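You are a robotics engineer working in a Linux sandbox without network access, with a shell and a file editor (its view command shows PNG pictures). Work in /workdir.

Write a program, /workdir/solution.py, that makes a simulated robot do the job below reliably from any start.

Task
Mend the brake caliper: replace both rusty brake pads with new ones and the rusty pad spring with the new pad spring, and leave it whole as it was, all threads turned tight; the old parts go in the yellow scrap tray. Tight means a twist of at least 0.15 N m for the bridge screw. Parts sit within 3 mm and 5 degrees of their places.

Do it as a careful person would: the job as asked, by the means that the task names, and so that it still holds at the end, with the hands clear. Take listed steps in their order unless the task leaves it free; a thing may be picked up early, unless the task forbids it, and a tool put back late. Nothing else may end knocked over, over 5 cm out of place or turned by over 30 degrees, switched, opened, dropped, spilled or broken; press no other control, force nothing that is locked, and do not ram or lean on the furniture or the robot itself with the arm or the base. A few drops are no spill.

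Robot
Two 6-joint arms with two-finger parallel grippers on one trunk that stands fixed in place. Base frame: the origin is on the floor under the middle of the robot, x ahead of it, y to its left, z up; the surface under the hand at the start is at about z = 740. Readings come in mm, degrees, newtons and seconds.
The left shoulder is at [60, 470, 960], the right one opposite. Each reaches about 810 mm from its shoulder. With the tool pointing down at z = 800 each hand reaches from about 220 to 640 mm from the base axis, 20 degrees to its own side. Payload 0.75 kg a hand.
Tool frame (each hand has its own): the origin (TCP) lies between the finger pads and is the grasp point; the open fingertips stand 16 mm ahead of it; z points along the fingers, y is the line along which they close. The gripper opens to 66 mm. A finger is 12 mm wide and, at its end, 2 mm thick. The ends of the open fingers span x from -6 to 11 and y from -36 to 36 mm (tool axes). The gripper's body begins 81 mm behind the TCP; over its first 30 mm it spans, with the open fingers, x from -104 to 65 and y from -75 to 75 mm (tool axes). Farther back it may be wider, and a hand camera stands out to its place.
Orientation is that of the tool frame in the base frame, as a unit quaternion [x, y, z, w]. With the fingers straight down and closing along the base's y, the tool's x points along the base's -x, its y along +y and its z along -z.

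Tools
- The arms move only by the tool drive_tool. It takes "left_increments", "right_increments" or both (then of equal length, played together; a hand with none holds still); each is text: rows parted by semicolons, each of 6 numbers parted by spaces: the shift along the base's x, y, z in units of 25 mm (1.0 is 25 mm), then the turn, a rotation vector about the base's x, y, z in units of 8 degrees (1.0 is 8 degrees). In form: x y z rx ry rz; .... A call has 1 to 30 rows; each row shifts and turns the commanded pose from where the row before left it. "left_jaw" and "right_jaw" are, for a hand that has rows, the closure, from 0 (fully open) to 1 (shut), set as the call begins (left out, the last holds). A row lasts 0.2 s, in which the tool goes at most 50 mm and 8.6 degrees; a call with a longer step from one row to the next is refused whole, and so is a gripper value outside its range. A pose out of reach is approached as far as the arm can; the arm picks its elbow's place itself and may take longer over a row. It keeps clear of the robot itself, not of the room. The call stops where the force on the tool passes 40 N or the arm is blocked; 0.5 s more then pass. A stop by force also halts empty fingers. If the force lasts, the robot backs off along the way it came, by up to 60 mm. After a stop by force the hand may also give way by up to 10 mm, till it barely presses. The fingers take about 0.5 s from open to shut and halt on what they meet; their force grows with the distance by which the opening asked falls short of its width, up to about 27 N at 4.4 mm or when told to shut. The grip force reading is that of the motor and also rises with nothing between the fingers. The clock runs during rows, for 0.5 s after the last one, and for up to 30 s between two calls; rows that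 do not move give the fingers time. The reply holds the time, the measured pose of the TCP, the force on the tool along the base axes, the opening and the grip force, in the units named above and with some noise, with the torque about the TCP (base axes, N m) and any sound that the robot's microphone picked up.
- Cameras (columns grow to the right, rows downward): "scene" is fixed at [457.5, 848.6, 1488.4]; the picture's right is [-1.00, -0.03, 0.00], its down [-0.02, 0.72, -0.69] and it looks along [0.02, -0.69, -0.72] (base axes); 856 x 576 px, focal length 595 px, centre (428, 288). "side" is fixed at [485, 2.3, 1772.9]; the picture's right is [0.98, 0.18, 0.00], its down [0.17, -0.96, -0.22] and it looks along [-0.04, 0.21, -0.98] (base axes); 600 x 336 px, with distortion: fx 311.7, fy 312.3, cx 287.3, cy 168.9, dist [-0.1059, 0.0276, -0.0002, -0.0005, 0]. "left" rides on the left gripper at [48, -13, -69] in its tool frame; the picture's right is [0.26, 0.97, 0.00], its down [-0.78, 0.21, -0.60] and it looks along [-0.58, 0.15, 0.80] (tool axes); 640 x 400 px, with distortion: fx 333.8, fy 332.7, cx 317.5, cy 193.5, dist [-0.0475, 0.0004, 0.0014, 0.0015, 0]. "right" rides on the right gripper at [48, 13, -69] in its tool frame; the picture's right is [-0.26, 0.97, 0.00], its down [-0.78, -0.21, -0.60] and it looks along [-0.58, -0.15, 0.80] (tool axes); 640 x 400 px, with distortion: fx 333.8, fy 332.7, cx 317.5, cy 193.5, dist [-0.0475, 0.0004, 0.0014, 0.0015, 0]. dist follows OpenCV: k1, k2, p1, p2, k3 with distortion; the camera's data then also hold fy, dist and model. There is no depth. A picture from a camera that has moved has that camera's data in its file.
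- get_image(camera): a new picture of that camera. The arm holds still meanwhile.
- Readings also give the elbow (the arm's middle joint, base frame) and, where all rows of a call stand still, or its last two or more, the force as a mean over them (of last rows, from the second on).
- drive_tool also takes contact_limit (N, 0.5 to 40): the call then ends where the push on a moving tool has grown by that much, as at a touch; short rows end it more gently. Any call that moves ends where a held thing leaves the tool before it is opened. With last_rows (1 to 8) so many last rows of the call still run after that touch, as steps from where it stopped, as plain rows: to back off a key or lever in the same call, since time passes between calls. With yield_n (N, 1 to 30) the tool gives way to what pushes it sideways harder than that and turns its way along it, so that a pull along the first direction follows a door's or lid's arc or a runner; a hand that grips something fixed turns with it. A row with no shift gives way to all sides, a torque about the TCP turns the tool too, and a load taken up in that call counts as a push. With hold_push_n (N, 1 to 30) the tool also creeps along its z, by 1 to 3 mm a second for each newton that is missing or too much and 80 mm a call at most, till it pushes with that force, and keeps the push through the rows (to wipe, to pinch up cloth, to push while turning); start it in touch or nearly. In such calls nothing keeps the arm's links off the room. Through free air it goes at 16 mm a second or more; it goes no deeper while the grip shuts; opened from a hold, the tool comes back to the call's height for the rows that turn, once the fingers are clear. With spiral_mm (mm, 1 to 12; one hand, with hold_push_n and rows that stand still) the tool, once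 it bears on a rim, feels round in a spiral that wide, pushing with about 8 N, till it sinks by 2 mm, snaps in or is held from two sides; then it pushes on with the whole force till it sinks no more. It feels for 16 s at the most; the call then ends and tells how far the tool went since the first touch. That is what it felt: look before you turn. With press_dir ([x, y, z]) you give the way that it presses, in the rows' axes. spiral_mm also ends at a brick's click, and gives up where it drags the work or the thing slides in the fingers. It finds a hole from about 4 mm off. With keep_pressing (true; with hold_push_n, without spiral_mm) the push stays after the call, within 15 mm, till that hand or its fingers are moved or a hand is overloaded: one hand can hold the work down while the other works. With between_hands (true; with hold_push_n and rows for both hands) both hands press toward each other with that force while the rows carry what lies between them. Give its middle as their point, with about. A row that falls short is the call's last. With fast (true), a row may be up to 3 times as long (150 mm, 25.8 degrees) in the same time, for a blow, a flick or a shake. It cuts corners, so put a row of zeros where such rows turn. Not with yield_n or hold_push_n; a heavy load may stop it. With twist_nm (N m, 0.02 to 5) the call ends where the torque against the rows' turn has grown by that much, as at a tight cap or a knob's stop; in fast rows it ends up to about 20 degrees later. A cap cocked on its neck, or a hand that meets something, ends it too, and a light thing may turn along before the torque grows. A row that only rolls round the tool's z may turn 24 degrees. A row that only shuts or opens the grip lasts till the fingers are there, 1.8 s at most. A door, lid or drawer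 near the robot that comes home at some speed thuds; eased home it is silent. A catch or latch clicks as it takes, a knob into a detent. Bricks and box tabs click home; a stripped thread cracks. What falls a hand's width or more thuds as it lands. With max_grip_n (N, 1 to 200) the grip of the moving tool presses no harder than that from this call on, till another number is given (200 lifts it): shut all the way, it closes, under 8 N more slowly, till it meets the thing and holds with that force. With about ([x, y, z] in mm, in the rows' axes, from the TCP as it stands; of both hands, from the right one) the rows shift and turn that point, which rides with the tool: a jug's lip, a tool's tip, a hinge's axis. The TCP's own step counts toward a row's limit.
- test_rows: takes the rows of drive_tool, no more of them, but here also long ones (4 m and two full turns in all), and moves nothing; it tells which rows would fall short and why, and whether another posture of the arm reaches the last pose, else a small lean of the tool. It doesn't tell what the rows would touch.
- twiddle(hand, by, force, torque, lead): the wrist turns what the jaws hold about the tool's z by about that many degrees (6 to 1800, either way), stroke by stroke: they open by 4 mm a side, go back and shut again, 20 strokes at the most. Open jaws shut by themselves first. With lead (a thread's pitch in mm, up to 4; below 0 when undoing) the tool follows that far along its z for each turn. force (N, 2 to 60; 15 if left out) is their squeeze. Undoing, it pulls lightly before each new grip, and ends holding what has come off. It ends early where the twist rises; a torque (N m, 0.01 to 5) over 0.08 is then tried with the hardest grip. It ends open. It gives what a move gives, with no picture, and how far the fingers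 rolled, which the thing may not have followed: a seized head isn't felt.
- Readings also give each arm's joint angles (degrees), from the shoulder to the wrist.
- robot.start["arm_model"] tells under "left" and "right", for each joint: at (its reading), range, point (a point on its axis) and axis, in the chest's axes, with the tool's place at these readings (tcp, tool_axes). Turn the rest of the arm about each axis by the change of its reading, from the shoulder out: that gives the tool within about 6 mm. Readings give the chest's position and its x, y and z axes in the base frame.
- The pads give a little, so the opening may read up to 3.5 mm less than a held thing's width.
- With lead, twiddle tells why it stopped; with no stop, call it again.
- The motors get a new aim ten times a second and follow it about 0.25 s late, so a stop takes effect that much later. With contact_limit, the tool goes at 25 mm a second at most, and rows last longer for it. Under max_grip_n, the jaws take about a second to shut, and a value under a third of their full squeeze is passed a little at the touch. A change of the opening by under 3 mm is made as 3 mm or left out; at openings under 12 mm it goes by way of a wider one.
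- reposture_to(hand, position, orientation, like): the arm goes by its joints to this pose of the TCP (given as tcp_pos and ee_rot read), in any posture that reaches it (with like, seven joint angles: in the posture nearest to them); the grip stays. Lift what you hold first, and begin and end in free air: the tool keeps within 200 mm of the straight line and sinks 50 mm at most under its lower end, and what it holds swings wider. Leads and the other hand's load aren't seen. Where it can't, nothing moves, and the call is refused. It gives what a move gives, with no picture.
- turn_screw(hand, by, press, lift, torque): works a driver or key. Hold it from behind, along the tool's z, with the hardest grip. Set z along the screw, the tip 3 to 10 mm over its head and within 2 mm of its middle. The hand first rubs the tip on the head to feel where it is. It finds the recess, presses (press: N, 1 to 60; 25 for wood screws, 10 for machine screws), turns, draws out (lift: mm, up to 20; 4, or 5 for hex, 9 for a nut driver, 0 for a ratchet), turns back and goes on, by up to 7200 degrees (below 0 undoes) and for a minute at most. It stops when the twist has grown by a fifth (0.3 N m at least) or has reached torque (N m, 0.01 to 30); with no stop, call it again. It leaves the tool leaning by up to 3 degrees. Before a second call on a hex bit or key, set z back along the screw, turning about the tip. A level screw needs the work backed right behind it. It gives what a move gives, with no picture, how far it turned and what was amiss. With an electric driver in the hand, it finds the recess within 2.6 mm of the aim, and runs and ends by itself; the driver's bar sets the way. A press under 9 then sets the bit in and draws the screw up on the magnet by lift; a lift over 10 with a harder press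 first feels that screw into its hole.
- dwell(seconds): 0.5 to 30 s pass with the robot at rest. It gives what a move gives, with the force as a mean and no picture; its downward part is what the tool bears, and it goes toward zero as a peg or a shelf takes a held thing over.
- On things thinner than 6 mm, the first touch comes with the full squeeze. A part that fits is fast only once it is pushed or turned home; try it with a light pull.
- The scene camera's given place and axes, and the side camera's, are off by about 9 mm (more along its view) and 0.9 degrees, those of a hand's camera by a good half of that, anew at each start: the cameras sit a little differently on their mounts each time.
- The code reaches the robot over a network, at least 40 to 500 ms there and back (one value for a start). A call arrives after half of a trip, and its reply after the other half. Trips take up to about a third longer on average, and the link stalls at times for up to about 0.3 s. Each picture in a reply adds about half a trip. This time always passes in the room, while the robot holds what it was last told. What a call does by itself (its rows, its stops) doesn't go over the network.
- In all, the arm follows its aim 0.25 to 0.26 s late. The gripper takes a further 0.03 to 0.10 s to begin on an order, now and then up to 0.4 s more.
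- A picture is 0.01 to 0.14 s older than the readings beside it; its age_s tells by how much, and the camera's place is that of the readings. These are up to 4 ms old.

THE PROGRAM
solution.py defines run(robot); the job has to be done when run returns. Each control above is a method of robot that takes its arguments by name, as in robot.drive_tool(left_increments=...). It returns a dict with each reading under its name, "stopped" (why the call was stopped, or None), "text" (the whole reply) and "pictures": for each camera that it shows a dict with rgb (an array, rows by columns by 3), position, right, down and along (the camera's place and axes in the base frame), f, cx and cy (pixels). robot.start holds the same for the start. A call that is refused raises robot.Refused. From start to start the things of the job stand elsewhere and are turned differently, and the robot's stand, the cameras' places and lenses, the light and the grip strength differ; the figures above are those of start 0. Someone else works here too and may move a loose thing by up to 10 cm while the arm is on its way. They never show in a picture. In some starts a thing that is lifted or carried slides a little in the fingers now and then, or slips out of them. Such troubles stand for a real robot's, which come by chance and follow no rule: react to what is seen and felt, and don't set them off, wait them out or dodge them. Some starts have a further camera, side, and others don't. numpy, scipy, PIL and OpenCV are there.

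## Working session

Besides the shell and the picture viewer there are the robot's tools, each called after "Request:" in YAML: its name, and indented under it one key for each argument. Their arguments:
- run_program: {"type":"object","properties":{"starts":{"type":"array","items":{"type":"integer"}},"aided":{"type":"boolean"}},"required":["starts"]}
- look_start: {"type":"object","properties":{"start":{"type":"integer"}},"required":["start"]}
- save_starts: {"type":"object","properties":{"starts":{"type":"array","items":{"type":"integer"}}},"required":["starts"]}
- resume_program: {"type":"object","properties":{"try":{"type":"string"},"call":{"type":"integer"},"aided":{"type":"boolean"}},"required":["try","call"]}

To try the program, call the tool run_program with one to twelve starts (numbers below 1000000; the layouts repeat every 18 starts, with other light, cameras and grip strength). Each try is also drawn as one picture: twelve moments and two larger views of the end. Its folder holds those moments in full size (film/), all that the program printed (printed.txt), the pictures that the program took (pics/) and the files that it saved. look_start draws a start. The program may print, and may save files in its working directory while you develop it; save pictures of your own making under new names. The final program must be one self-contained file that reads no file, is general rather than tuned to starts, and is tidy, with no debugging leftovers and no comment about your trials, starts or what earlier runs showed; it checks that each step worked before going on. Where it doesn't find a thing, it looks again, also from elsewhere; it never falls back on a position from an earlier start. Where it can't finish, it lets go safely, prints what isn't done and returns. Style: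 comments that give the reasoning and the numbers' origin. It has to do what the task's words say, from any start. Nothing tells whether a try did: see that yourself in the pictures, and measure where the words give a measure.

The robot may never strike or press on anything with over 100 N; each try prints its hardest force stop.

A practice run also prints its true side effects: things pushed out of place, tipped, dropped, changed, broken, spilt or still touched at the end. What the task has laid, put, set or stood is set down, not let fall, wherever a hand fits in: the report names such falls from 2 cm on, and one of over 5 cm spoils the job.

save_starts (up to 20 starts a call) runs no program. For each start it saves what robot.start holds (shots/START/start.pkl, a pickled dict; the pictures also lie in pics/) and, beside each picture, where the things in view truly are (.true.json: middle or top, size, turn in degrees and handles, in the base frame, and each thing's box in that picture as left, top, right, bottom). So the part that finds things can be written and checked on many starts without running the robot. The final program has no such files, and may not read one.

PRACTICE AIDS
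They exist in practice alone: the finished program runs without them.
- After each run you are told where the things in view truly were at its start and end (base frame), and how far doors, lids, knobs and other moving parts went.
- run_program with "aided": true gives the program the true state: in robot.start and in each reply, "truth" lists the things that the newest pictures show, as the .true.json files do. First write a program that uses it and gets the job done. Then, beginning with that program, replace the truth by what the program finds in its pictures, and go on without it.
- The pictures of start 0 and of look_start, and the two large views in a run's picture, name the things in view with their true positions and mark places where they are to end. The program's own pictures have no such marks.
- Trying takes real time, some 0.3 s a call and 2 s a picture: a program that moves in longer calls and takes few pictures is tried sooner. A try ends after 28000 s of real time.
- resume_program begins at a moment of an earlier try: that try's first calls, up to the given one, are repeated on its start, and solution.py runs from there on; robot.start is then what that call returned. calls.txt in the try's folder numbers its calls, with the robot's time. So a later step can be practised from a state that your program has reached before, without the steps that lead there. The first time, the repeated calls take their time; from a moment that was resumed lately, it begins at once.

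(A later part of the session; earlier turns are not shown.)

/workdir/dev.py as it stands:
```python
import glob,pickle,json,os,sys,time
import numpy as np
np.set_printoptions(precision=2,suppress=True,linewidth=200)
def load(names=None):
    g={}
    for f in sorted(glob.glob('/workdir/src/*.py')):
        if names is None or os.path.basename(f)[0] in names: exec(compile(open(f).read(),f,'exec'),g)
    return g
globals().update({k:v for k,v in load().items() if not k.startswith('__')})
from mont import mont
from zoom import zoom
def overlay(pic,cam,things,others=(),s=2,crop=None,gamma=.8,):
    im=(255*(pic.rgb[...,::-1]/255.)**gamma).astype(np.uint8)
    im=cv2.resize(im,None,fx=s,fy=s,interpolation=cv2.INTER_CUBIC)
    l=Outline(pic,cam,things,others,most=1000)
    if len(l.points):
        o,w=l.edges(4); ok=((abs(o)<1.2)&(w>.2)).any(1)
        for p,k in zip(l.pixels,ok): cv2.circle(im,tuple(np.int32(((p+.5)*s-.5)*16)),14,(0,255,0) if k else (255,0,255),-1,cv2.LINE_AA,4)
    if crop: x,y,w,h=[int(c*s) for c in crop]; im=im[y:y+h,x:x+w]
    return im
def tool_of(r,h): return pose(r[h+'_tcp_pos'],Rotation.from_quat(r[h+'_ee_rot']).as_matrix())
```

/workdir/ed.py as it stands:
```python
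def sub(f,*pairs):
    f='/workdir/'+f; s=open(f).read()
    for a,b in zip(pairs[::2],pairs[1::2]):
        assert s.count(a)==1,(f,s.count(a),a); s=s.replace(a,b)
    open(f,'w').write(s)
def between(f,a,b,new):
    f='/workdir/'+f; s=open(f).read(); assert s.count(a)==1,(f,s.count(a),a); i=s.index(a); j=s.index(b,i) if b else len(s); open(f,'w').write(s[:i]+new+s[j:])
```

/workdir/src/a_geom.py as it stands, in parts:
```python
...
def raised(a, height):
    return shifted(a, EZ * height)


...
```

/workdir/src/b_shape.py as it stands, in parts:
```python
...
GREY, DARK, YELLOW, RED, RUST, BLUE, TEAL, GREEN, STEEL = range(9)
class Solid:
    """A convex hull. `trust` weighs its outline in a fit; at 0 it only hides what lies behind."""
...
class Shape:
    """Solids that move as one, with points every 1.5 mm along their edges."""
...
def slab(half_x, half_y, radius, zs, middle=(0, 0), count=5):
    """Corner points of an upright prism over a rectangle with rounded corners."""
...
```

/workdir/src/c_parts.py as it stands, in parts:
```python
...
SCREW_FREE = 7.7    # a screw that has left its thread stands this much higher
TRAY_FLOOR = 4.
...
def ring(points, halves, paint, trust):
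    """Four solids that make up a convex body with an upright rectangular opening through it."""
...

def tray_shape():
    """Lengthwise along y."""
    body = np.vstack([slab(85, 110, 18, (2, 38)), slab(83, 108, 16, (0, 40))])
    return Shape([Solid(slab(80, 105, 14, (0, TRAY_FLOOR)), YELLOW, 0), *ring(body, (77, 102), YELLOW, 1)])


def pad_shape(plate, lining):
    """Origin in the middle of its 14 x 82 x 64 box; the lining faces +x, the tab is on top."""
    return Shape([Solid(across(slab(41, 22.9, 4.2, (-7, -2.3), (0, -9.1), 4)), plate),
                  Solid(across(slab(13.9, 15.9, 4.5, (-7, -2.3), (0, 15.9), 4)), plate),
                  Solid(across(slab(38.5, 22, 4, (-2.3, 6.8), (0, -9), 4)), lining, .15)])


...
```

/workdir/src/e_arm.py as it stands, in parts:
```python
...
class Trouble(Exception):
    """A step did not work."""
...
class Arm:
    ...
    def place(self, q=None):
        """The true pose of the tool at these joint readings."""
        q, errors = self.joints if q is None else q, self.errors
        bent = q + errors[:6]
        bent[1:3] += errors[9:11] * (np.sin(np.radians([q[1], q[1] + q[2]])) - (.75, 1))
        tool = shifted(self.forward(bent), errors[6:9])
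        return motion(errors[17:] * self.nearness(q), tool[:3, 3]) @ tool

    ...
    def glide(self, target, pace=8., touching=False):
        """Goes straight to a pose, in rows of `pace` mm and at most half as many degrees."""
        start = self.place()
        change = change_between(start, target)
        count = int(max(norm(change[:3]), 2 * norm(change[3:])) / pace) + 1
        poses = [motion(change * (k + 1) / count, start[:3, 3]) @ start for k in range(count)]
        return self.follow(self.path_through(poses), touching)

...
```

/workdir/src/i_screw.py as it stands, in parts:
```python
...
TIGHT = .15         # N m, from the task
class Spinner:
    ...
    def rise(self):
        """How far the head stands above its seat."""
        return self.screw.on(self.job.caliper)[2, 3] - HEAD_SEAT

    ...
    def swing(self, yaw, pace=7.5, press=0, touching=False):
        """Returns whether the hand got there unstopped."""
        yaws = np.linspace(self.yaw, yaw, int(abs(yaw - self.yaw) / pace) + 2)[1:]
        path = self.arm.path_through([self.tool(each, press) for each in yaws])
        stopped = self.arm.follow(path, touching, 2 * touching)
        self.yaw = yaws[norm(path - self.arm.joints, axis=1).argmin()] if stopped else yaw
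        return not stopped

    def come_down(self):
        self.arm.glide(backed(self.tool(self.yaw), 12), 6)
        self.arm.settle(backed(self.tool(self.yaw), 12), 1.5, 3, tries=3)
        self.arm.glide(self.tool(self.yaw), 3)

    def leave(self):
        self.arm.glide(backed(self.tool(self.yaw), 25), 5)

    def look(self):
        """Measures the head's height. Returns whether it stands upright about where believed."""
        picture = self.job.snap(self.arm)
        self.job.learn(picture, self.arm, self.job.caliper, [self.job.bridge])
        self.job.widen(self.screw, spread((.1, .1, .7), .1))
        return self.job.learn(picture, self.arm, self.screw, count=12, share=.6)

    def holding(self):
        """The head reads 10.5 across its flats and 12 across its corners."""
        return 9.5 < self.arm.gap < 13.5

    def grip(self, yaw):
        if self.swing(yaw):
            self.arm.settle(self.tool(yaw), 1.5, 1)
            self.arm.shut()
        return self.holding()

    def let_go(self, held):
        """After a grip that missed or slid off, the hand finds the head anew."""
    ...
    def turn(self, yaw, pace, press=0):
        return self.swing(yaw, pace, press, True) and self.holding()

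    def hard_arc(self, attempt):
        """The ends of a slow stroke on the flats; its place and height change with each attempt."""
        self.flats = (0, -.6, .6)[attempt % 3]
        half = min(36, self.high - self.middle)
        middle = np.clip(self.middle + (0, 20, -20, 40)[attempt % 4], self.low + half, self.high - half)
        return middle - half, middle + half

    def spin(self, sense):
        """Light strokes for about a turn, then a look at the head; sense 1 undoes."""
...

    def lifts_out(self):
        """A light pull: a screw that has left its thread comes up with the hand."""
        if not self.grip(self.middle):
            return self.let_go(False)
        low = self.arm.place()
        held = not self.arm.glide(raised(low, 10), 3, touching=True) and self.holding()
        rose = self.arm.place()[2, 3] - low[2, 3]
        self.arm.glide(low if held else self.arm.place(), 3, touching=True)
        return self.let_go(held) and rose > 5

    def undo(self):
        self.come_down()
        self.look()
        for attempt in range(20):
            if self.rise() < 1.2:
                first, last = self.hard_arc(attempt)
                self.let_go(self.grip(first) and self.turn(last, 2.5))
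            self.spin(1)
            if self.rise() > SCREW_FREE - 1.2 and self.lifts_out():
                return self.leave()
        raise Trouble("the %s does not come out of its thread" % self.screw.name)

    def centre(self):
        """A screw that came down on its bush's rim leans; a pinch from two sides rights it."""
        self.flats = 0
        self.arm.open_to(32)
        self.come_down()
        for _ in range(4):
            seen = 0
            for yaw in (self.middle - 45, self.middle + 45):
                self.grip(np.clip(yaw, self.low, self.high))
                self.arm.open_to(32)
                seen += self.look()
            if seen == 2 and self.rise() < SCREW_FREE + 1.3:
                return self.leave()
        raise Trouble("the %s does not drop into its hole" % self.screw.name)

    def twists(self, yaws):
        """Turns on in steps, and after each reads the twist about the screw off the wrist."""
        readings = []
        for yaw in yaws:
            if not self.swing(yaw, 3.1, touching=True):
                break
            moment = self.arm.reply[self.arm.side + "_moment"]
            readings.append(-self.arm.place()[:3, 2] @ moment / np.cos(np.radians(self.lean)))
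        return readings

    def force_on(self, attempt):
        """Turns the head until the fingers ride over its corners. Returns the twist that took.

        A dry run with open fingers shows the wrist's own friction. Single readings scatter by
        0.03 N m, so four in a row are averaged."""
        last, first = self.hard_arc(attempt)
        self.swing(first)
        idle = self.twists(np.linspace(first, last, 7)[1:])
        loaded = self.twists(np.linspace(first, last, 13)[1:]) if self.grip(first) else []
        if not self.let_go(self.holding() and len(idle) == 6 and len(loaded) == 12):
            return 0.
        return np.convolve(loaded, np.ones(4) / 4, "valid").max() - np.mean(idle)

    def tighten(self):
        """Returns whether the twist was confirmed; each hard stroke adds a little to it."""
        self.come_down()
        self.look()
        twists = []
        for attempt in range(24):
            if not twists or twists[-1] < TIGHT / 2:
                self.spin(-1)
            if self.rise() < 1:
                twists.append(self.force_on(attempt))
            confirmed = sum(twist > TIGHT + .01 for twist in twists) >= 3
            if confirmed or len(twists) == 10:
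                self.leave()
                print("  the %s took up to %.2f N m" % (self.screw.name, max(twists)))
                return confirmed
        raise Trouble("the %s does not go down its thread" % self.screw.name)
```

```bash
cd /workdir && cat src/j_job.py x_dev.py
```

```text
# ---------------------------------------------------------------------------------------------
# The job.
# ---------------------------------------------------------------------------------------------

def resting(height, period):
    return [pose((0, 0, BENCH + height), rot_z(yaw)) for yaw in range(0, period, 15)]


def make_pad(name, plate, lining):
    # The tab is 4.7 thick and stands 12 mm over the deck; the fingertips stop 2.5 mm above that.
    return Part(name, pad_shape(plate, lining), plate, resting(32, 360), pinches((-4.65, 0, 22.5), EX, 4.5, 10), 64)


def make_spring(name, paint):
    # By the sides of its hump; across its ends only if it cannot be reached otherwise.
    grips = pinches((0, 0, 3.5), EY, 20, 10) + pinches((0, 0, 4), EX, 37.3, 10, 4)
    makeshifts = [grip for skew in (-30, -15, 0, 15, 30) for slant in (-16, -8, 0, 8, 16) for x in (-10, 0, 10)
                  for grip in pinches((x, 0, 3.5), rot_z(skew) @ EY, 20, 12 + abs(skew) / 5,
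                                      1 + abs(skew) / 10 + abs(slant) / 5, slant)]
    return Part(name, spring_shape(paint), paint, resting(0, 180), grips, 28, makeshifts)


PAD_SEATS = [pose((side * PAD_SEAT, 0, PAD_HEIGHT), rot_z(90 + 90 * side)) for side in (-1, 1)]
SPRING_SEATS = [pose((0, 0, SPRING_SEAT), rot_z(yaw)) for yaw in (0, 180)]
BRIDGE_SEATS = [pose((0, 0, DECK), rot_z(yaw)) for yaw in (0, 180)]
SCREW_SEATS = [pose((0, side * SCREW_SPAN, HEAD_SEAT)) for side in (1, -1)]


class Job(Handler):
    def __init__(self, robot):
        self.caliper = Thing("caliper", caliper_shape(), RED, resting(0, 180))
        self.rack = Thing("rack", rack_shape(), BLUE, resting(0, 180))
        self.key = Thing("hex key", key_shape(), GREEN, resting(0, 360))
        self.tray = Thing("scrap tray", tray_shape(), YELLOW, resting(0, 180))
        self.bridge = Part("bridge", bridge_shape(), YELLOW, resting(0, 180), pinches((0, 0, 9.5), EX, 25.2, 7), 30)
        self.screws = [Thing(which + " screw", screw_shape()) for which in ("first", "second")]
        self.old_pads = [make_pad("rusty pad", RUST, RUST) for _ in range(2)]
        self.new_pads = [make_pad("new pad", BLUE, DARK) for _ in range(2)]
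        self.old_spring, self.new_spring = make_spring("rusty spring", RUST), make_spring("new spring", STEEL)
        self.unsure = []
        super().__init__(robot, [self.caliper, self.rack, self.key, self.tray, self.bridge, *self.screws,
                                 *self.old_pads, *self.new_pads, self.old_spring, self.new_spring])

    def steps(self):
        first, second = self.screws
        return [("find the parts", self.survey),
                ("undo the first screw", lambda: Spinner(self, first).undo()),
                ("undo the second screw", lambda: Spinner(self, second).undo()),
                ("take off the bridge", self.remove_bridge),
                ("scrap the rusty spring", lambda: self.scrap(self.old_spring)),
                ("scrap the first rusty pad", lambda: self.scrap(self.old_pads[0])),
                ("scrap the second rusty pad", lambda: self.scrap(self.old_pads[1])),
                ("fit the first new pad", self.fit_pad),
                ("fit the second new pad", self.fit_pad),
                ("fit the new spring", self.fit_spring),
                ("put the bridge back", self.fit_bridge),
                ("drop the first screw into its hole", lambda: Spinner(self, first).centre()),
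                ("drop the second screw into its hole", lambda: Spinner(self, second).centre()),
                ("tighten the first screw", lambda: self.tighten(first)),
                ("tighten the second screw", lambda: self.tighten(second))]

    def attempt(self, step):
        """Runs a step. After a mishap it frees the hand and begins that step again."""
        for tries_left in range(5, -1, -1):
            try:
                self.free_hand()
                return step()
            except Trouble as trouble:
                if isinstance(trouble, Lost):
                    self.forget(trouble.thing)
                if not tries_left:
                    raise
                print("  %s; trying again" % trouble)

    def free_hand(self):
        """Sets down what the hand holds, or draws it back from what it is at."""
        arm = self.busy
        if arm and arm.held:
            places = self.bench_places(arm.held)
            way = norm(places[:, :3, 3] - arm.place()[:3, 3], axis=1) / 200
            self.set_down(arm, None, self.best_place(arm, places, 25, way))
        elif arm and self.room(arm.place(), arm.gap, self.scenery()) < 5:
            arm.open_to(max(arm.gap, 20))
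            arm.glide(backed(arm.place(), 30), 5)

    def need(self, thing, fitted=None):
        if fitted is None:
            fitted = [(part, part.local) for part in self.things if part.base is thing]
        if not self.find(thing, fitted):
            raise Trouble("the %s is nowhere to be seen" % thing.name)

    def survey(self):
        for arm in self.arms:
            self.learn_fingers(Picture(self.robot.start["pictures"][arm.side]), arm)
        for arm in self.arms:
            self.go(arm, PARKED)
        self.need(self.caliper, [(self.bridge, BRIDGE_SEATS[0]), *zip(self.screws, SCREW_SEATS),
                                 *zip(self.old_pads, PAD_SEATS), (self.old_spring, SPRING_SEATS[0])])
        # Views from several sides tell each arm's joint errors apart.
        for arm in sorted(self.arms, key=lambda each: each is not self.busy):
            seen = [self.inspect(self.caliper, distance, bearing, [arm], [self.bridge])
                    for distance, bearing in ((300, 0), (230, -70), (200, 70), (180, 140), (180, -130))]
            if sum(seen) < 2:
                raise Trouble("the %s hand does not see the caliper" % arm.side)
        self.need(self.rack, [(pad, pose((x, 0, 36))) for pad, x in zip(self.new_pads, (-27, 27))])
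        self.sort_out_pads()
        self.find(self.key, tries=5)    # only to keep clear of it
        self.need(self.new_spring)
        self.need(self.tray)
        self.floor = BENCH

    def sort_out_pads(self):
        """Tells which way each new pad's lining faces, by which of the two outlines fits better."""
        agreed = np.zeros((2, 2))
        for bearing in (-60, 60):
            self.inspect(self.rack, 200, bearing)
            arm = self.busy
            picture = self.snap(arm)
            for k, pad in enumerate(self.new_pads):
                for flip in (0, 1):
                    place = pad.place() @ pose(rotation=rot_z(180 * flip))
                    agreed[k, flip] += fit(picture, arm.camera(), [(pad.shape, place)], self.scenery(arm, [pad]),
                                           spread(.4, .4), place[:3, 3]).count
        for pad, flip in zip(self.new_pads, agreed.argmax(1)):
            self.put(pad, self.rack, pad.local @ pose(rotation=rot_z(180 * flip)), spread((.7, 1.5, .5), 1))

    def take(self, part, places, lift, care=1., extra=0.):
        """Gets a part into a hand that can bring it to one of the places, by way of the bench if need be."""
        for _ in range(3):
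            if not part.known():
                self.need(part)
            part.offer(part.proper)
            cost, arm, grip, relay = self.plan(part, places, lift, care, extra)
            if np.isinf(cost):
                self.add_makeshifts(part)
                cost, arm, grip, relay = self.plan(part, places, lift, care, extra)
            if np.isinf(cost):
                raise Trouble("no hand can bring the %s to its place" % part.name)
            self.pick(arm, part, grip)
            if relay is None:
                return arm
            self.set_down(arm, None, relay)
        raise Trouble("no good grip on the " + part.name)

    def best_place(self, arm, places, lift, extra=0.):
        """Of these places, the one that suits the grip the hand has."""
        part = arm.held
        costs = self.strains(part, places, lift)[self.arms.index(arm), :, arm.grip] + extra
        _, index = cheapest(costs, lambda p: self.clear(part, places[p], arm.grip))
        if index is None:
            raise Trouble("the %s cannot be put down from this grip" % part.name)
        return places[index]

    def remove_bridge(self):
        """The loose screws hang in the bridge and go with it."""
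        self.hang_screws(SCREW_FREE)
        places = self.bench_places(self.bridge)
        way = norm(places[:, :3, 3] - self.caliper.place()[:3, 3], axis=1) / 200
        # The middle of the bench is the only part that both arms reach; it is kept free.
        extra = way + 3 * (abs(places[:, 1, 3]) < 130)
        try:
            arm = self.take(self.bridge, places, 25, extra=extra)
        except Stuck:
            self.seat_screws()
            for screw in self.screws:
                Spinner(self, screw).undo()
            raise
        self.hang_screws(0)
        self.set_down(arm, None, self.best_place(arm, places, 25, extra))
        self.hang_screws(9)

    def hang_screws(self, rise):
        for screw, seat in zip(self.screws, SCREW_SEATS):
            self.put(screw, self.bridge, raised(seat, rise - DECK), SURE)

    def tray_places(self, part):
        """Poses on the tray's floor, 12 mm from its wall and 15 mm from the other scrap."""
        others = [(each.shape, each.on(self.tray)) for each in self.riders(self.tray) if each is not self.tray]
        places = []
        for local in (pose((x, y, TRAY_FLOOR + part.rests[0][2, 3] - BENCH), rot_z(yaw))
                      for x in range(-48, 49, 16) for y in range(-72, 73, 18) for yaw in range(0, 360, 20)):
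            points = carry(local, part.shape.spots[::8])
            if (abs(points[:, :2]) < (63, 88)).all() and all(
                    shape.clearance(carry(inv(place), points)).min() > 15 for shape, place in others):
                places.append(local)
        return self.tray.place() @ np.array(places).reshape(-1, 4, 4)

    def scrap(self, part):
        if not self.inspect(self.tray, 300):
            self.need(self.tray)
        places = self.tray_places(part)
        # Scrap goes near the wall, which leaves room for the rest.
        extra = -abs(carry(inv(self.tray.place()), places[:, :3, 3])[:, 0]) / 100 + .5
        arm = self.take(part, places, 50, extra=extra)
        local = inv(self.tray.place()) @ self.best_place(arm, places, 50, extra)
        self.travel(arm, self.carrying(arm, raised(self.tray.place() @ local, 50)))
        self.check_hold(arm, self.tray)
        self.set_down(arm, self.tray, local)

    def fit_pad(self):
        """Of the pads and seats left, takes the pairing that strains the arms least."""
        pads = [pad for pad in self.new_pads if pad.base is not self.caliper]
        seats = [seat for seat in PAD_SEATS if not any(
            pad.base is self.caliper and pad.local[0, 3] * seat[0, 3] > 0 for pad in self.new_pads)]
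        places = self.caliper.place() @ np.array(seats)
        if len(pads) == 2:
            costs = [sum(self.plan(pad, place[None], pad.draw, 2)[0] for pad, place in zip(order, places))
                     for order in (pads, pads[::-1])]
            pads = pads[::1 if costs[0] < costs[1] else -1]
        arm = self.take(pads[0], places[:1], pads[0].draw, 2)
        self.hover(arm, seats[0], 70)
        # The window is 2 mm longer than the pad; the slot beside the disc 1.5 mm wider.
        outward = EX * np.sign(seats[0][0, 3])
        self.corner_first(arm, seats[0], EY, 41, 52, 10, [
            (6, -4.5, -3.5 * outward, 1), (-7, -4.5, -3.5 * outward, 1), (-7, 4, 3 * outward, 1),
            (-13, 3.5, 3 * outward, 0), (-30, 1, 3 * outward, 0), (-48, 0, outward, 0)])
        self.seat(arm, seats[0])

    def fit_spring(self):
        places = self.caliper.place() @ np.array(SPRING_SEATS)
        arm = self.take(self.new_spring, places, 28, 2)
        seat = inv(self.caliper.place()) @ self.best_place(arm, places, 28)
        self.hover(arm, seat, 35)
        # It passes between the tabs, 18 mm above its seat, with 1.8 mm to spare on either side.
        self.corner_first(arm, seat, EX, 19, 18, 15, [
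            (5, -3.5, ORIGIN, 1), (-5, -3.5, ORIGIN, 1), (-5, 4, ORIGIN, 1), (-9, 3.5, ORIGIN, 0)])
        arm.settle(self.carrying(arm, raised(self.caliper.place() @ seat, 9)), 1, 2)
        self.seat(arm, seat)

    def hover(self, arm, seat, height):
        """Brings the held part over a seat, by way of a place from which both show well."""
        for back in (45, 0):
            tool = backed(self.carrying(arm, raised(self.caliper.place() @ seat, height)), back)
            if arm.joints_for(tool) is not None:
                self.travel(arm, tool)
                self.check_hold(arm, self.caliper)

    def corner_first(self, arm, seat, along, half, rim, tilt, stages):
        """Enters a close opening with one lower corner, then slides to that end and levels out.

        The arm's aim scatters by more than the play, but a tilted part has several mm of it.
        Each stage gives that corner's height over the rim, its shift toward its own end, a
        further shift, and whether the part is still tilted. All is in the caliper's axes."""
        def tool(end, height, shift, aside, tilted):
            corner = seat[:3, 3] + end * half + EZ * arm.held.shape.corners[:, 2].min()
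            local = turned(seat, np.cross(EZ, end) * tilt * tilted, corner)
            return self.carrying(arm, self.caliper.place() @ shifted(local, end * shift + aside + EZ * (rim + height)))

        end = min((along, -along), key=lambda each: arm.strain(tool(each, *stages[0])))
        lowest = carry(arm.held.on(arm), EZ * arm.held.shape.corners[:, 2].min())
        arm.glide(tool(end, *stages[0]), 5)
        arm.settle(tool(end, *stages[0]), 1.2, 2, lowest)
        self.check_hold(arm, self.caliper)
        arm.settle(tool(end, *stages[0]), 1.2, 2, lowest)
        for stage in stages[1:]:
            if arm.lower(tool(end, *stage), 2.5, lowest, (0, 3)) > 3.5:
                arm.glide(raised(tool(end, *stages[0]), 10), 4)
                raise Trouble("the %s does not go into the caliper" % arm.held.name)

    def seat(self, arm, seat):
        part = arm.held
        if arm.lower(self.carrying(arm, self.caliper.place() @ seat), 1) > 2.5:
            arm.glide(raised(arm.place(), part.draw), 4)
            raise Trouble("the %s does not reach its seat" % part.name)
        self.release(arm, self.caliper, seat, spread(1, 1.5))
        self.check_place(arm, part)

    def fit_bridge(self):
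        places = self.caliper.place() @ np.array(BRIDGE_SEATS)
        self.inspect(self.bridge, 170, 90)
        arm = self.take(self.bridge, places, 30, 2)
        self.hang_screws(0)
        seat = inv(self.caliper.place()) @ self.best_place(arm, places, 30)
        self.hover(arm, seat, 30)

        def tool(height, shift=ORIGIN):
            return self.carrying(arm, shifted(self.caliper.place() @ seat, shift + EZ * height))

        arm.glide(tool(16), 4)
        arm.settle(tool(16), .8, 1.5)
        high = arm.lower(tool(0), 1.5, presses=(2, 4))
        # Its hollow feet go over bushes 4 mm high; on top of them it circles until it drops.
        for radius in (1.5, 3, 4.5):
            for angle in range(0, 360, 90):
                if high > 2:
                    arm.follow(arm.path_through([tool(-3, rot_z(angle + more) @ EX * radius)
                                                 for more in (22, 45, 67, 90)]), touching=True)
                    high = -arm.miss(tool(0))[2]
        if high > 2:
            arm.glide(tool(30), 4)
            raise Trouble("the bridge does not sit down")
        self.release(arm, self.caliper, seat, spread(.5, .5))
        self.seat_screws()

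    def seat_screws(self):
        for screw, place in zip(self.screws, SCREW_SEATS):
            self.put(screw, self.caliper, raised(place, SCREW_FREE), spread(.3, 1))

    def tighten(self, screw):
        if not Spinner(self, screw).tighten():
            self.unsure.append("the twist on the %s read too low" % screw.name)


def run(robot):
    job = Job(robot)
    steps = job.steps()
    try:
        while steps:
            print(steps[0][0])
            job.attempt(steps[0][1])
            steps.pop(0)
        print("Not done: %s." % "; ".join(job.unsure) if job.unsure else "The caliper is mended.")
    except Trouble as trouble:
        print("Stopped, since %s. Not done: %s." % (trouble, "; ".join(name for name, _ in steps)))
    job.free_hand()
    job.use(None)


# ---- development harness ----
import pickle as _pk, time as _tm, traceback as _tb, builtins as _bi
np.set_printoptions(precision=1, suppress=True, linewidth=250)
RESUME = None
STOP_AFTER = None
LIMIT = 4500
_T = open('trace.txt', 'w', buffering=1)
_S = dict(calls=0, time=0., truth=None, pics=0, job=None, origin=None, depth=0)
def tr(*a): _bi.print('%4d %5.0f' % (_S['calls'], _S['time']), *a, file=_T)
def print(*a): tr('##', *a); (a and str(a[0]).startswith(('  ', 'Stopped', 'The ', 'Not'))) and _bi.print('%d %.0fs' % (_S['calls'], _S['time']), *a)
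class _Spy:
    def __init__(s, robot): s._r, s.start, s.Refused = robot, robot.start, robot.Refused
    def __getattr__(s, name):
        f = getattr(s._r, name)
        def g(**k):
            _S['calls'] += 1
            if _S['time'] > LIMIT: raise RuntimeError('harness time limit')
            try: r = f(**k)
            except s.Refused as e: tr('REFUSED', name, e); raise
            _S['time'] = r.get('time', _S['time'])
            if name == 'get_image':
                _S['pics'] += 1; t = r.get('truth'); _S['truth'] = t['things'] if isinstance(t, dict) else t; _S['data'] = r['pictures'][k['camera']]
            else:
                extra = [l for l in r['text'].split('\n') if not l.startswith(('chest', 'left_', 'right_', 'time', 'left ', 'right '))]
                if r.get('stopped') or 'out of reach' in r['text'] or 'sound' in r['text'] or 'hear' in r['text']: tr('REPLY', name, r.get('stopped'), '|', ' '.join(extra)[:200])
            return r
        return g
_NAMES = {'new pad': ('new brake pad', 0), 'rusty pad': ('rusty brake pad', 0), 'new spring': ('new pad spring', 6.3), 'rusty spring': ('rusty pad spring', 6.3),
          'bridge': ('pad bridge', 8), 'first screw': ('bridge screw', -8.5), 'second screw': ('bridge screw', -8.5), 'scrap tray': ('yellow scrap tray', 20)}
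def _rel(thing):
    job = _S['job']; P = thing.place()
    if job.caliper.known():
        C = job.caliper.place(); C = C @ pose(rotation=rot_z(180 * (C[0, 0] < 0))); P = inv(C) @ P
    return P
def _vs(thing):
    if thing.name not in _NAMES or not thing.known(): return ''
    n, dz = _NAMES[thing.name]; P = _rel(thing); c = carry(P, (0, 0, dz)); s = 'at %s yaw %.0f tilt %.0f' % (c, yaw_of(P), angle_between(P[:3, 2], EZ))
    ts = [t for t in _S['truth'] or [] if t['name'] == n]
    if ts and _S['origin'] is not None:
        t = min(ts, key=lambda t: norm(t['centre'] - _S['origin'] - c))
        s += ' ERR %s yaw %.0f tilt %s' % (c - (t['centre'] - _S['origin']), wrapped(yaw_of(P) - t['yaw'] - 90, 180), t.get('tilt'))
    return s
_fits = []
_fit = fit
def fit(*a, **k): r = _fit(*a, **k); _S['fit'] = r; return r
def _wrap(cls, name, before=None, after=None):
    f = getattr(cls, name)
    def g(self, *a, **k):
        if before: before(self, *a, **k)
        r = f(self, *a, **k)
        if after: after(r, self, *a, **k)
        return r
    setattr(cls, name, g)
def _state(job):
    ref = lambda b: None if b is None else ('arm', job.arms.index(b)) if b in job.arms else ('thing', job.things.index(b))
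    plain = lambda o, skip: {k: v for k, v in vars(o).items() if k not in skip and isinstance(v, (int, float, str, bool, np.ndarray, np.generic, type(None)))}
    return dict(state=job.state.copy(), doubt=job.doubt.copy(), things=[(ref(t.base), plain(t, ('errors', 'base', 'span', 'grips', 'widths', 'openings', 'extras'))) for t in job.things],
                arms=[(ref(a.held), plain(a, ('errors', 'held', 'span'))) for a in job.arms], busy=ref(job.busy), job=plain(job, ('state', 'doubt', 'busy')), casts=job.casts)
def _restore(job, st):
    de = lambda r: None if r is None else (job.arms if r[0] == 'arm' else job.things)[r[1]]
    job.state[:] = st['state']; job.doubt[:] = st['doubt']; job.busy = de(st['busy']); vars(job).update(st['job']); job.casts = st['casts']
    for t, (b, v) in zip(job.things, st['things']): vars(t).update(v); t.base = de(b)
    for a, (h, v) in zip(job.arms, st['arms']): vars(a).update(v); a.held = de(h)
def _b_learn(self, picture, arm, thing, along=(), **k): _S['pre'] = _state(self); _S['was'] = inv(arm.camera()) @ thing.place()
def _a_learn(ok, self, picture, arm, thing, along=(), **k):
    f = _S['fit']; now = inv(arm.camera()) @ thing.place(); d = change_between(np.eye(4), inv(_S['was']) @ now, thing.shape.middle)
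    tr('  learn#%d p%d' % (len(_fits), _S['pics']), arm.side[0], thing.name, 'ok' if ok else 'NO', '%d/%.2f' % (f.count, f.share), 'd %.1f/%.1f' % (norm(d[:3]), norm(d[3:])), _vs(thing))
    st = _S['pre']; st['doubt'] = st['doubt'].astype(np.float32)
    _fits.append(dict(pic=_S['pics'], call=_S['calls'], side=arm.side, thing=self.things.index(thing) if thing in self.things else None, along=[self.things.index(x) for x in along], k=k, st=st, ok=ok, truth=_S['truth']))
_wrap(Cell, 'learn', _b_learn, _a_learn)
_pics = {}
def _a_pic(p, self, camera): _pics[_S['pics']] = dict(_S['data'], rgb=cv2.imencode('.jpg', np.asarray(_S['data']['rgb'], np.uint8), [1, 97, cv2.IMWRITE_JPEG_SAMPLING_FACTOR, cv2.IMWRITE_JPEG_SAMPLING_FACTOR_444])[1], camera=camera)
_wrap(Cell, 'picture', None, _a_pic)
_drv = []
_wrap(Arm, 'drive', lambda self, aims, *a, **k: _S.update(d0=(self.joints.copy(), self.aim.copy())), lambda r, self, aims, *a, **k: _drv.append(dict(
    side=self.side, call=_S['calls'], t=_S['time'], q0=_S['d0'][0], aim0=_S['d0'][1], aims=np.array(aims), q=self.joints.copy(), aim=self.aim.copy(), sag=self.sag.copy(), touching=self.touching,
    held=bool(self.held), stop=r, k=k, M=self.reply[self.side + '_moment'], F=self.reply[self.side + '_wrist_force'], gap=self.gap)))
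_wrap(Arm, 'settle', lambda self, *a, **k: _S.update(c0=_S['calls']), lambda r, self, target, s=0, u=0, point=TIP, **k: tr('  settle', r, _S['calls'] - _S['c0'], self.miss(target, point)))
_wrap(Arm, 'lower', None, lambda r, self, target, e=0, point=TIP, *a, **k: tr('  lower %.1f' % r, self.miss(target, point)))
_wrap(Arm, 'shut', None, lambda r, self: tr('  shut %.1f force %.0f' % (self.gap, self.reply[self.side + '_gripper_force'])))
_wrap(Handler, 'pick', lambda self, arm, part, g: tr('pick', part.name, arm.side, 'grip', g, 'lean %.0f' % angle_between((part.place() @ part.grips[g])[:3, 2], -EZ), arm.rough_joints(part.place() @ part.grips[g]).round(), _vs(part)))
_wrap(Handler, 'set_down', lambda self, arm, base, local: tr('set_down', base and base.name, local[:3, 3], '%.0f' % yaw_of(local)))
_wrap(Handler, 'release', lambda self, arm, base, local, d: tr('release', _vs(arm.held), 'lead', (arm.aim - arm.joints - arm.sag)))
_wrap(Mover, 'find', lambda self, thing, *a, **k: tr('find', thing.name), lambda r, self, thing, *a, **k: tr('found', r, r and thing.place()[:3, 3], r and round(yaw_of(thing.place()))))
_wrap(Spinner, '__init__', None, lambda r, self, *a: tr('spinner', self.arm.side, self.lean, self.low, self.high))
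_wrap(Spinner, 'let_go', lambda self, held: tr(' stroke', 'ok' if held else 'MISS', 'gap %.1f' % self.arm.gap, 'flats', self.flats, 'rise %.1f' % self.rise()))
_wrap(Spinner, 'lifts_out', None, lambda r, self: tr(' lifts', r))
_wrap(Spinner, 'force_on', None, lambda r, self, a: tr(' twist %.2f' % r))
_job_init, _steps, _attempt, _run = Job.__init__, Job.steps, Job.attempt, run
def _init(self, robot):
    _job_init(self, robot); _S['job'] = self
    if RESUME:
        ck = _pk.load(open(RESUME, 'rb')); _restore(self, ck['st']); _S.update(calls=ck['calls'], origin=ck['origin'], first=ck['step'], album=ck['album'])
        self.album = [(np.unpackbits(g).reshape(400, 640) > 0, Lens(dict(l, rgb=np.zeros((400, 640)))), c) for g, l, c in ck['album']]
        r = robot.dwell(seconds=.5)
        for a in self.arms: a.note(r)
Job.__init__ = _init
def _my_steps(self):
    st = _steps(self); _S['names'] = [n for n, _ in st]; _S['k'] = _S.get('first', 0)
    return st[_S['k']:STOP_AFTER]
Job.steps = _my_steps
def _my_attempt(self, step):
    alb = [(np.packbits(g), dict(f=l.focal[0], fy=l.focal[1], cx=l.centre[0], cy=l.centre[1], dist=l.dist), c) for g, l, c in self.album]
    _pk.dump(dict(st=_state(self), calls=_S['calls'], origin=_S['origin'], step=_S['k'], album=alb), open('ck%02d.pkl' % _S['k'], 'wb'))
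    tr('CHECKPOINT', _S['k']); _S['k'] += 1
    return _attempt(self, step)
Job.attempt = _my_attempt
def run(robot):
    spy = _Spy(robot); t0 = _tm.time()
    if RESUME: spy.start = _pk.load(open(RESUME.rsplit('/', 1)[0] + '/start.pkl', 'rb'))
    else:
        t = robot.start.get('truth'); t = t['things'] if isinstance(t, dict) else t
        b = [x for x in t or [] if x['name'] == 'pad bridge']
        if b: _S['origin'] = np.array([*b[0]['centre'][:2], 740.])
    _pk.dump(dict(spy.start), open('start.pkl', 'wb'))
    try: _run(spy)
    except Exception: e = _tb.format_exc(); tr(e); _bi.print(e[-700:])
    finally:
        _pk.dump(dict(fits=_fits, pics=_pics, drv=_drv), open('fits.pkl', 'wb'))
        _bi.print('calls %d pics %d sim %.0fs real %.0fs cpu %.0fs' % (_S['calls'], _S['pics'], _S['time'], _tm.time() - t0, _tm.process_time()))
```

```bash
cd /workdir && cp -r src src_025 && cat ed.py fv.py mock.py mk.sh trv.sh && ls runs | tail -20
```

```text
def sub(f,*pairs):
    f='/workdir/'+f; s=open(f).read()
    for a,b in zip(pairs[::2],pairs[1::2]):
        assert s.count(a)==1,(f,s.count(a),a); s=s.replace(a,b)
    open(f,'w').write(s)
def between(f,a,b,new):
    f='/workdir/'+f; s=open(f).read(); assert s.count(a)==1,(f,s.count(a),a); i=s.index(a); j=s.index(b,i) if b else len(s); open(f,'w').write(s[:i]+new+s[j:])
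# offline replay of logged fits:  fv.py run:fit run:fit ...  -> v/fv.png
from dev import *
import cv2
G=Job.__init__.__globals__
_runs={}
def logs(run):
    if run not in _runs:
        _runs.clear()
        d=pickle.load(open('runs/%s/fits.pkl'%run,'rb'));st=pickle.load(open('runs/%s/start.pkl'%run,'rb'))
        class R: start=st
        _runs[run]=d,Job(R)
    return _runs[run]
def restore(job,st):
    de=lambda r:None if r is None else (job.arms if r[0]=='arm' else job.things)[r[1]]
    job.state[:]=st['state'];job.doubt[:]=st['doubt'];job.busy=de(st['busy']);vars(job).update(st['job'])
    for t,(b,v) in zip(job.things,st['things']): vars(t).update(v);t.base=de(b)
    for a,(h,v) in zip(job.arms,st['arms']): vars(a).update(v);a.held=de(h)
def pic(run,n):
    d,job=logs(run);p=d['pics'][n];return Picture(dict(p,rgb=cv2.imdecode(p['rgb'],1)),job.casts[p['camera']])
def state(run,k):
    d,job=logs(run);f=d['fits'][k];restore(job,f['st']);arm=job.arms[f['side']=='right']
    return job,pic(run,f['pic']),arm,job.things[f['thing']] if f['thing'] is not None else arm.fingers,f
def tile(job,p,arm,thing,size=330,paint=None):
    px=p.pixels(carry(inv(arm.camera())@thing.place(),thing.shape.corners));lo,hi=px.min(0),px.max(0);w=min(400,max(hi-lo)+40);c=np.clip((lo+hi)/2,w/2,p.size-w/2)
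    s=size/w;crop=(*(c-w/2),w,w);im=overlay(p,arm.camera(),[(thing.shape,thing.place())],job.scenery(arm,[thing]),s,crop);out=[cv2.resize(im,(size,size))]
    if paint is not None:
        x,y,w,_=map(int,crop);out.append(cv2.resize(cv2.cvtColor(np.uint8(255*p.paint[paint][y:y+w,x:x+w]),cv2.COLOR_GRAY2BGR),(size,size)))
    return np.vstack(out)
if __name__=='__main__':
    ims=[]
    for a in sys.argv[1:]:
        run,k=a.split(':');job,p,arm,thing,f=state(run,int(k));ims.append(tile(job,p,arm,thing,paint=thing.paint))
    cv2.imwrite('v/fv.png',np.hstack(ims))
from dev import *
import dev
from layouts import one
G=Job.__init__.__globals__
class Mock:
    class Refused(Exception): pass
    def __init__(s,n):
        s.start=pickle.load(open('shots/%d/start.pkl'%n,'rb'));s.r={k:v for k,v in s.start.items() if k!='pictures'};s.r['stopped']=None;s.r['text']='';s.cmd={};s.q={};s.calls=0;s.rows=0
    def set(s,side,T):
        a=s.job.arms[side=='right'];s.cmd[side]=T;q=a.inverse(T)-SAG;q=s.q[side]=np.clip(s.q.get(side,q),q-FRICTION,q+FRICTION)
        T=a.forward(q);s.r[side+'_tcp_pos']=T[:3,3];s.r[side+'_ee_rot']=Rotation.from_matrix(T[:3,:3]).as_quat();return dict(s.r)
    def reposture_to(s,hand,position,orientation,like): return s.set(hand,pose(position,Rotation.from_quat(orientation).as_matrix()))
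    def drive_tool(s,**k):
        side='left' if 'left_increments' in k else 'right';T=s.cmd[side];s.calls+=1
        for row in k[side+'_increments'].split(';'):
            T=motion(np.array(row.split(),float)*(25,25,25,8,8,8),T[:3,3])@T;s.rows+=1;s.set(side,T)
        if side+'_jaw' in k: s.r[side+'_finger_gap']=max(66*(1-k[side+'_jaw']),s.want if k[side+'_jaw']==1 else 0)
        return s.set(side,T)
def trial(n,spring=None):
    m=Mock(n);j=Job(m);m.job=j;c=np.array(one(n,'pad bridge')['centre'][:2]);sp=one(n,'new pad spring');log=[]
    P=lambda xy,yaw=0:pose((*xy,BENCH),rot_z(yaw))
    T={j.caliper:P(c),j.rack:P(c+(50,-260)),j.key:P(c+(-155,-314)),j.tray:P(c+(10,280),2),j.new_spring:P(sp['centre'][:2],sp['yaw']+90) if spring is None else P(spring[:2],spring[2])}
    def find(thing,fitted=(),tries=0):
        j.put(thing,None,T[thing],SURE)
        for p,l in fitted: j.put(p,thing,l,SURE)
        j.inspect(thing,200+1.2*thing.shape.radius);return True
    j.find=find;j.learn=lambda *a,**k:True;j.snap=lambda a:None;j.sort_out_pads=lambda:None;j.bare=lambda p:np.ones(len(p),bool)
    j.inspect=lambda t,d,b=0,arms=None,along=():bool(j.view(np.r_[t.place()[:2,3],carry(t.place(),t.shape.corners)[:,2].max()],d,b,arms) or print('noview',t.name,d,b))
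    pick=j.pick;sd=j.set_down;hv=j.hover
    lean=lambda a:angle_between(a.place()[:3,2],-EZ)
    def pk(a,p,g): m.want=p.widths[g];pick(a,p,g);log.append('%s%s%d/%d'%(a.side[0].upper(),'x'*int(p.extras[g]>0),lean(a),a.joints[2]))
    def sdn(a,b,l):
        sd(a,b,l);log.append('>%s/%d'%('tray' if b else '(%d,%d)'%tuple(l[:2,3]),a.joints[2]))
    def hov(a,s,h): hv(a,s,h);log.append('>seat/%d'%a.joints[2])
    j.pick,j.set_down,j.hover=pk,sdn,hov
    t0=time.time()
    for name,step in j.steps():
        if 'screw' in name:
            if 'undo' in name: s=Spinner(j,j.screws['second' in name]);s.come_down();s.swing(s.low);s.swing(s.high);s.leave();log.append('%s%d:%d'%(s.arm.side[0].upper(),s.lean,s.high-s.low))
            continue
        try: step();log.append('|')
        except Trouble as e: log.append('FAIL %s: %s'%(name,e));break
    print(n,c,' '.join(log),'%ds %dcalls %drows'%(time.time()-t0,m.calls,m.rows),flush=True)
if __name__=='__main__':
    for n in map(int,sys.argv[1:]): trial(n)
export OMP_NUM_THREADS=1 OPENBLAS_NUM_THREADS=1
(timeout 550 python3 mock.py $1 > m1.txt 2>&1) & timeout 550 python3 mock.py $2; wait; cat m1.txt
#!/bin/sh
# trv.sh run from to : trace without the routine caliper fits
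awk -v a=$2 -v b=$3 '$1>=a && $1<=b' /workdir/runs/$1/trace.txt | grep -v "caliper ok\|CHECKPOINT" | sed 's/  */ /g; s/\[ /[/g; s/ \]/]/g; s/learn#/#/; s/ tilt / t/g; s/ yaw / y/g' | cut -c1-${4:-150}
021_start0
021_start4
021_start5
021_start9
022_start5
023_start5
024_start5
025_start0
025_start1
025_start10
025_start15
025_start16
025_start17
025_start2
025_start3
025_start5
025_start6
025_start7
025_start9
026_start2
```

```bash
cd /workdir && python3 - <<'E'
from ed import *
between('src/i_screw.py','    def lifts_out','    def centre','''    def lifts_out(self):
        """A light pull: a free screw comes up with the hand, a held one lets it rise 5 mm at most."""
        if not self.grip(self.middle):
            return self.let_go(False)
        low = self.arm.place()
        held = not self.arm.glide(raised(low, 13), 3, touching=True) and self.holding()
        rose = self.arm.place()[2, 3] - low[2, 3]
        self.arm.glide(low if held else self.arm.place(), 3, touching=True)
        return self.let_go(held) and rose > 8.5

    def undo(self):
        if self.rise() > SCREW_FREE - 1.2 and not self.look():
            return None     # only a screw that has left its thread can lean
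        self.come_down()
        self.look()
        for attempt in range(20):
            if self.rise() < 1.2:
                first, last = self.hard_arc(attempt)
                self.let_go(self.grip(first) and self.turn(last, 2.5))
            self.spin(1)
            if self.rise() > SCREW_FREE - 1.2 and self.lifts_out():
                return self.leave()
        raise Trouble("the %s does not come out of its thread" % self.screw.name)

''')
between('src/i_screw.py','    def twists','    def tighten','''    def twists(self, yaws):
        """Turns on in steps, and after each reads the twist about the screw off the wrist."""
        readings = []
        for yaw in yaws:
            if not self.swing(yaw, 3.1, touching=True) or self.arm.gap < 9.5:
                break
            moment = self.arm.reply[self.arm.side + "_moment"]
            readings.append(-self.arm.place()[:3, 2] @ moment / np.cos(np.radians(self.lean)))
        return readings

    def force_on(self, attempt):
        """Turns the head until the fingers ride over its corners. Returns the twist that took.

        A dry run with open fingers shows the wrist's own friction. The twist peaks briefly at
        each corner and single readings scatter by 0.03 N m, so two in a row are averaged."""
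        last, first = self.hard_arc(attempt)
        self.swing(first)
        idle = self.twists(np.linspace(first, last, 7)[1:])
        loaded = self.twists(np.linspace(first, last, 13)[1:]) if self.grip(first) else []
        self.let_go(self.holding())
        if len(idle) < 6 or len(loaded) < 2:
            return 0.
        return np.convolve(loaded, (.5, .5), "valid").max() - np.mean(idle)

''')
sub('src/i_screw.py','if not twists or twists[-1] < TIGHT / 2:','if max(twists, default=0) < TIGHT / 2:','twist > TIGHT + .01 for','twist >= TIGHT for')
between('src/c_parts.py','def tray_shape','def pad_shape','''def tray_shape():
    """Lengthwise along y; its wall carries a lip that overhangs on both sides."""
    wall = np.vstack([slab(83, 108, 10, [0]), slab(84, 109, 11, [36])])
    return Shape([Solid(slab(75, 100, 10, (0, TRAY_FLOOR)), YELLOW, 0), *ring(wall, (74, 99), YELLOW, 1),
                  *ring(slab(88, 113, 17, (36, 40)), (77, 102), YELLOW, 1)])


''')
sub('src/c_parts.py','its wall carries a lip that overhangs on both sides.','its wall ends in a wider lip.')
E
grep -n "new spring" runs/025_start17/trace.txt | cut -c1-170 | tail -40; grep -n "new spring" runs/025_start7/trace.txt | cut -c1-170 | tail -22
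```

```text
441: 801  1451 pick new spring right grip 1 lean 40 [ 37.  73.  44. -22.  29.  41.] at [ 147.5 -123.5    5.8] yaw 19 tilt 0 ERR [  3.5   3.5 -21.2] yaw -1 tilt 1
442: 804  1456   learn#178 p123 r new spring NO 45/0.29 d 0.0/0.0 at [ 147.5 -123.5    5.8] yaw 19 tilt 0 ERR [ 0.5 -0.5 -0.2] yaw -1 tilt 0
443: 804  1456 ##   the new spring is not where it was; trying again
444: 804  1456 find new spring
445: 809  1465   learn#179 p125 r new spring NO 36/0.33 d 0.0/0.0 at [ 146.9 -122.8    5.8] yaw 18 tilt 0 ERR [-0.1  0.2 -0.2] yaw -2 tilt 0
446: 813  1472   learn#180 p127 r new spring NO 37/0.34 d 0.0/0.0 at [ 147.2 -124.2    5.8] yaw 19 tilt 0 ERR [ 0.2 -1.2 -0.2] yaw -1 tilt 0
447: 820  1492   learn#181 p129 r new spring NO 33/0.32 d 0.0/0.0 at [ 148.7 -144.7    5.7] yaw 19 tilt 0 ERR [  1.7 -21.7  -0.3] yaw -1 tilt 0
448: 827  1510   learn#182 p131 r new spring NO 36/0.31 d 0.0/0.0 at [ 165.2 -116.9    5.7] yaw 18 tilt 0 ERR [18.2  6.1 -0.3] yaw -2 tilt 0
449: 859  1590   learn#183 p142 l new spring ok 74/0.81 d 1.7/0.2 at [ 147.6 -124.4    5.8] yaw 19 tilt 0 ERR [ 0.6 -1.4 -0.2] yaw -1 tilt 0
451: 859  1590 pick new spring right grip 1 lean 40 [ 37.  73.  44. -22.  28.  41.] at [ 147.6 -124.4    5.8] yaw 19 tilt 0 ERR [ 0.6 -1.4 -0.2] yaw -1 tilt 0
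452: 867  1617   learn#184 p143 r new spring NO 45/0.31 d 0.0/0.0 at [ 147.6 -124.4    5.8] yaw 19 tilt 0 ERR [ 0.6 -1.4 -0.2] yaw -1 tilt 0
453: 867  1617 ##   the new spring is not where it was; trying again
454: 867  1617 find new spring
455: 872  1626   learn#185 p145 r new spring NO 33/0.31 d 0.0/0.0 at [ 146.7 -122.7    5.8] yaw 18 tilt 0 ERR [-0.3  0.3 -0.2] yaw -2 tilt 0
456: 877  1635   learn#186 p147 r new spring NO 37/0.35 d 0.0/0.0 at [ 147.9 -120.8    5.8] yaw 19 tilt 0 ERR [ 0.9  2.2 -0.2] yaw -1 tilt 0
457: 884  1654   learn#187 p149 r new spring NO 32/0.32 d 0.0/0.0 at [ 148.1 -145.1    5.7] yaw 18 tilt 0 ERR [  1.1 -22.1  -0.3] yaw -2 tilt 0
458: 891  1673   learn#188 p151 r new spring NO 35/0.30 d 0.0/0.0 at [ 165.2 -116.9    5.7] yaw 20 tilt 0 ERR [18.2  6.1 -0.3] yaw 0 tilt 0
459: 923  1753   learn#189 p162 l new spring ok 70/0.80 d 0.7/0.7 at [ 148.2 -125.     5.7] yaw 20 tilt 0 ERR [ 1.2 -2.  -0.3] yaw -0 tilt 0
461: 923  1753 pick new spring right grip 1 lean 40 [ 37.  73.  44. -22.  28.  41.] at [ 148.2 -125.     5.7] yaw 20 tilt 0 ERR [ 1.2 -2.  -0.3] yaw -0 tilt 0
462: 931  1780   learn#190 p163 r new spring NO 47/0.31 d 0.0/0.0 at [ 148.2 -125.     5.7] yaw 20 tilt 0 ERR [ 1.2 -2.  -0.3] yaw -0 tilt 0
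463: 931  1780 ##   the new spring is not where it was; trying again
464: 931  1780 find new spring
465: 936  1789   learn#191 p165 r new spring NO 33/0.31 d 0.0/0.0 at [ 146.3 -123.     5.8] yaw 19 tilt 0 ERR [-0.7  0.  -0.2] yaw -1 tilt 0
466: 941  1798   learn#192 p167 r new spring NO 34/0.31 d 0.0/0.0 at [ 147.3 -123.8    5.8] yaw 20 tilt 0 ERR [ 0.3 -0.8 -0.2] yaw 0 tilt 0
467: 948  1817   learn#193 p169 r new spring NO 35/0.33 d 0.0/0.0 at [ 148.5 -144.8    5.7] yaw 19 tilt 0 ERR [  1.5 -21.8  -0.3] yaw -1 tilt 0
468: 955  1836   learn#194 p171 r new spring NO 36/0.31 d 0.0/0.0 at [ 165.1 -116.9    5.7] yaw 18 tilt 0 ERR [18.1  6.1 -0.3] yaw -2 tilt 0
469: 987  1916   learn#195 p182 l new spring ok 70/0.80 d 0.6/0.6 at [ 148.  -124.9    5.7] yaw 20 tilt 0 ERR [ 1.  -1.9 -0.3] yaw -0 tilt 0
471: 987  1916 pick new spring right grip 1 lean 40 [ 37.  73.  44. -22.  28.  40.] at [ 148.  -124.9    5.7] yaw 20 tilt 0 ERR [ 1.  -1.9 -0.3] yaw -0 tilt 0
472: 995  1944   learn#196 p183 r new spring NO 44/0.30 d 0.0/0.0 at [ 148.  -124.9    5.7] yaw 20 tilt 0 ERR [ 1.  -1.9 -0.3] yaw -0 tilt 0
473: 995  1944 ##   the new spring is not where it was; trying again
474: 995  1944 find new spring
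475:1000  1953   learn#197 p185 r new spring NO 31/0.28 d 0.0/0.0 at [ 145.8 -123.     5.7] yaw 20 tilt 0 ERR [-1.2 -0.  -0.3] yaw -0 tilt 0
476:1005  1961   learn#198 p187 r new spring NO 34/0.32 d 0.0/0.0 at [ 146.5 -123.9    5.7] yaw 20 tilt 0 ERR [-0.5 -0.9 -0.3] yaw 0 tilt 0
477:1012  1981   learn#199 p189 r new spring NO 32/0.31 d 0.0/0.0 at [ 148.7 -144.7    5.7] yaw 19 tilt 0 ERR [  1.7 -21.7  -0.3] yaw -1 tilt 0
478:1019  2000   learn#200 p191 r new spring NO 35/0.30 d 0.0/0.0 at [ 165.1 -116.9    5.7] yaw 18 tilt 0 ERR [18.1  6.1 -0.3] yaw -2 tilt 0
479:1027  2021   learn#201 p193 l new spring NO 0/0.00 d 0.0/0.0 at [399.2 415.4   6.2] yaw 132 tilt 0 ERR [252.2 538.4   0.2] yaw -68 tilt 0
480:1033  2037   learn#202 p195 l new spring ok 67/0.77 d 1.2/0.3 at [ 147.6 -125.8    5.7] yaw 17 tilt 0 ERR [ 1.6 -2.8 -0.3] yaw -1 tilt 0
482:1033  2037 pick new spring right grip 1 lean 40 [ 37.  73.  43. -25.  30.  45.] at [ 147.6 -125.8    5.7] yaw 17 tilt 0 ERR [ 1.6 -2.8 -0.3] yaw -1 tilt 0
483:1041  2065   learn#203 p196 r new spring NO 0/0.00 d 0.0/0.0 at [ 147.6 -125.8    5.7] yaw 17 tilt 0 ERR [ 1.6 -2.8 -0.3] yaw -1 tilt 0
484:1041  2065 ## Stopped, since the new spring is not where it was. Not done: fit the new spring; put the bridge back; drop the first screw into its hole; drop the secon
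26:  59   172 find new spring
27:  66   189   learn#17 p22 l new spring ok 103/0.96 d 12.7/0.2 at [-99.9  43.1   6.4] yaw 149 tilt 0 ERR [0.1 2.1 0.4] yaw -0 tilt 0
270: 749  1997 ## Stopped, since the rusty spring is not where it was. Not done: scrap the rusty spring; scrap the first rusty pad; scrap the second rusty pad; fit the fi
```

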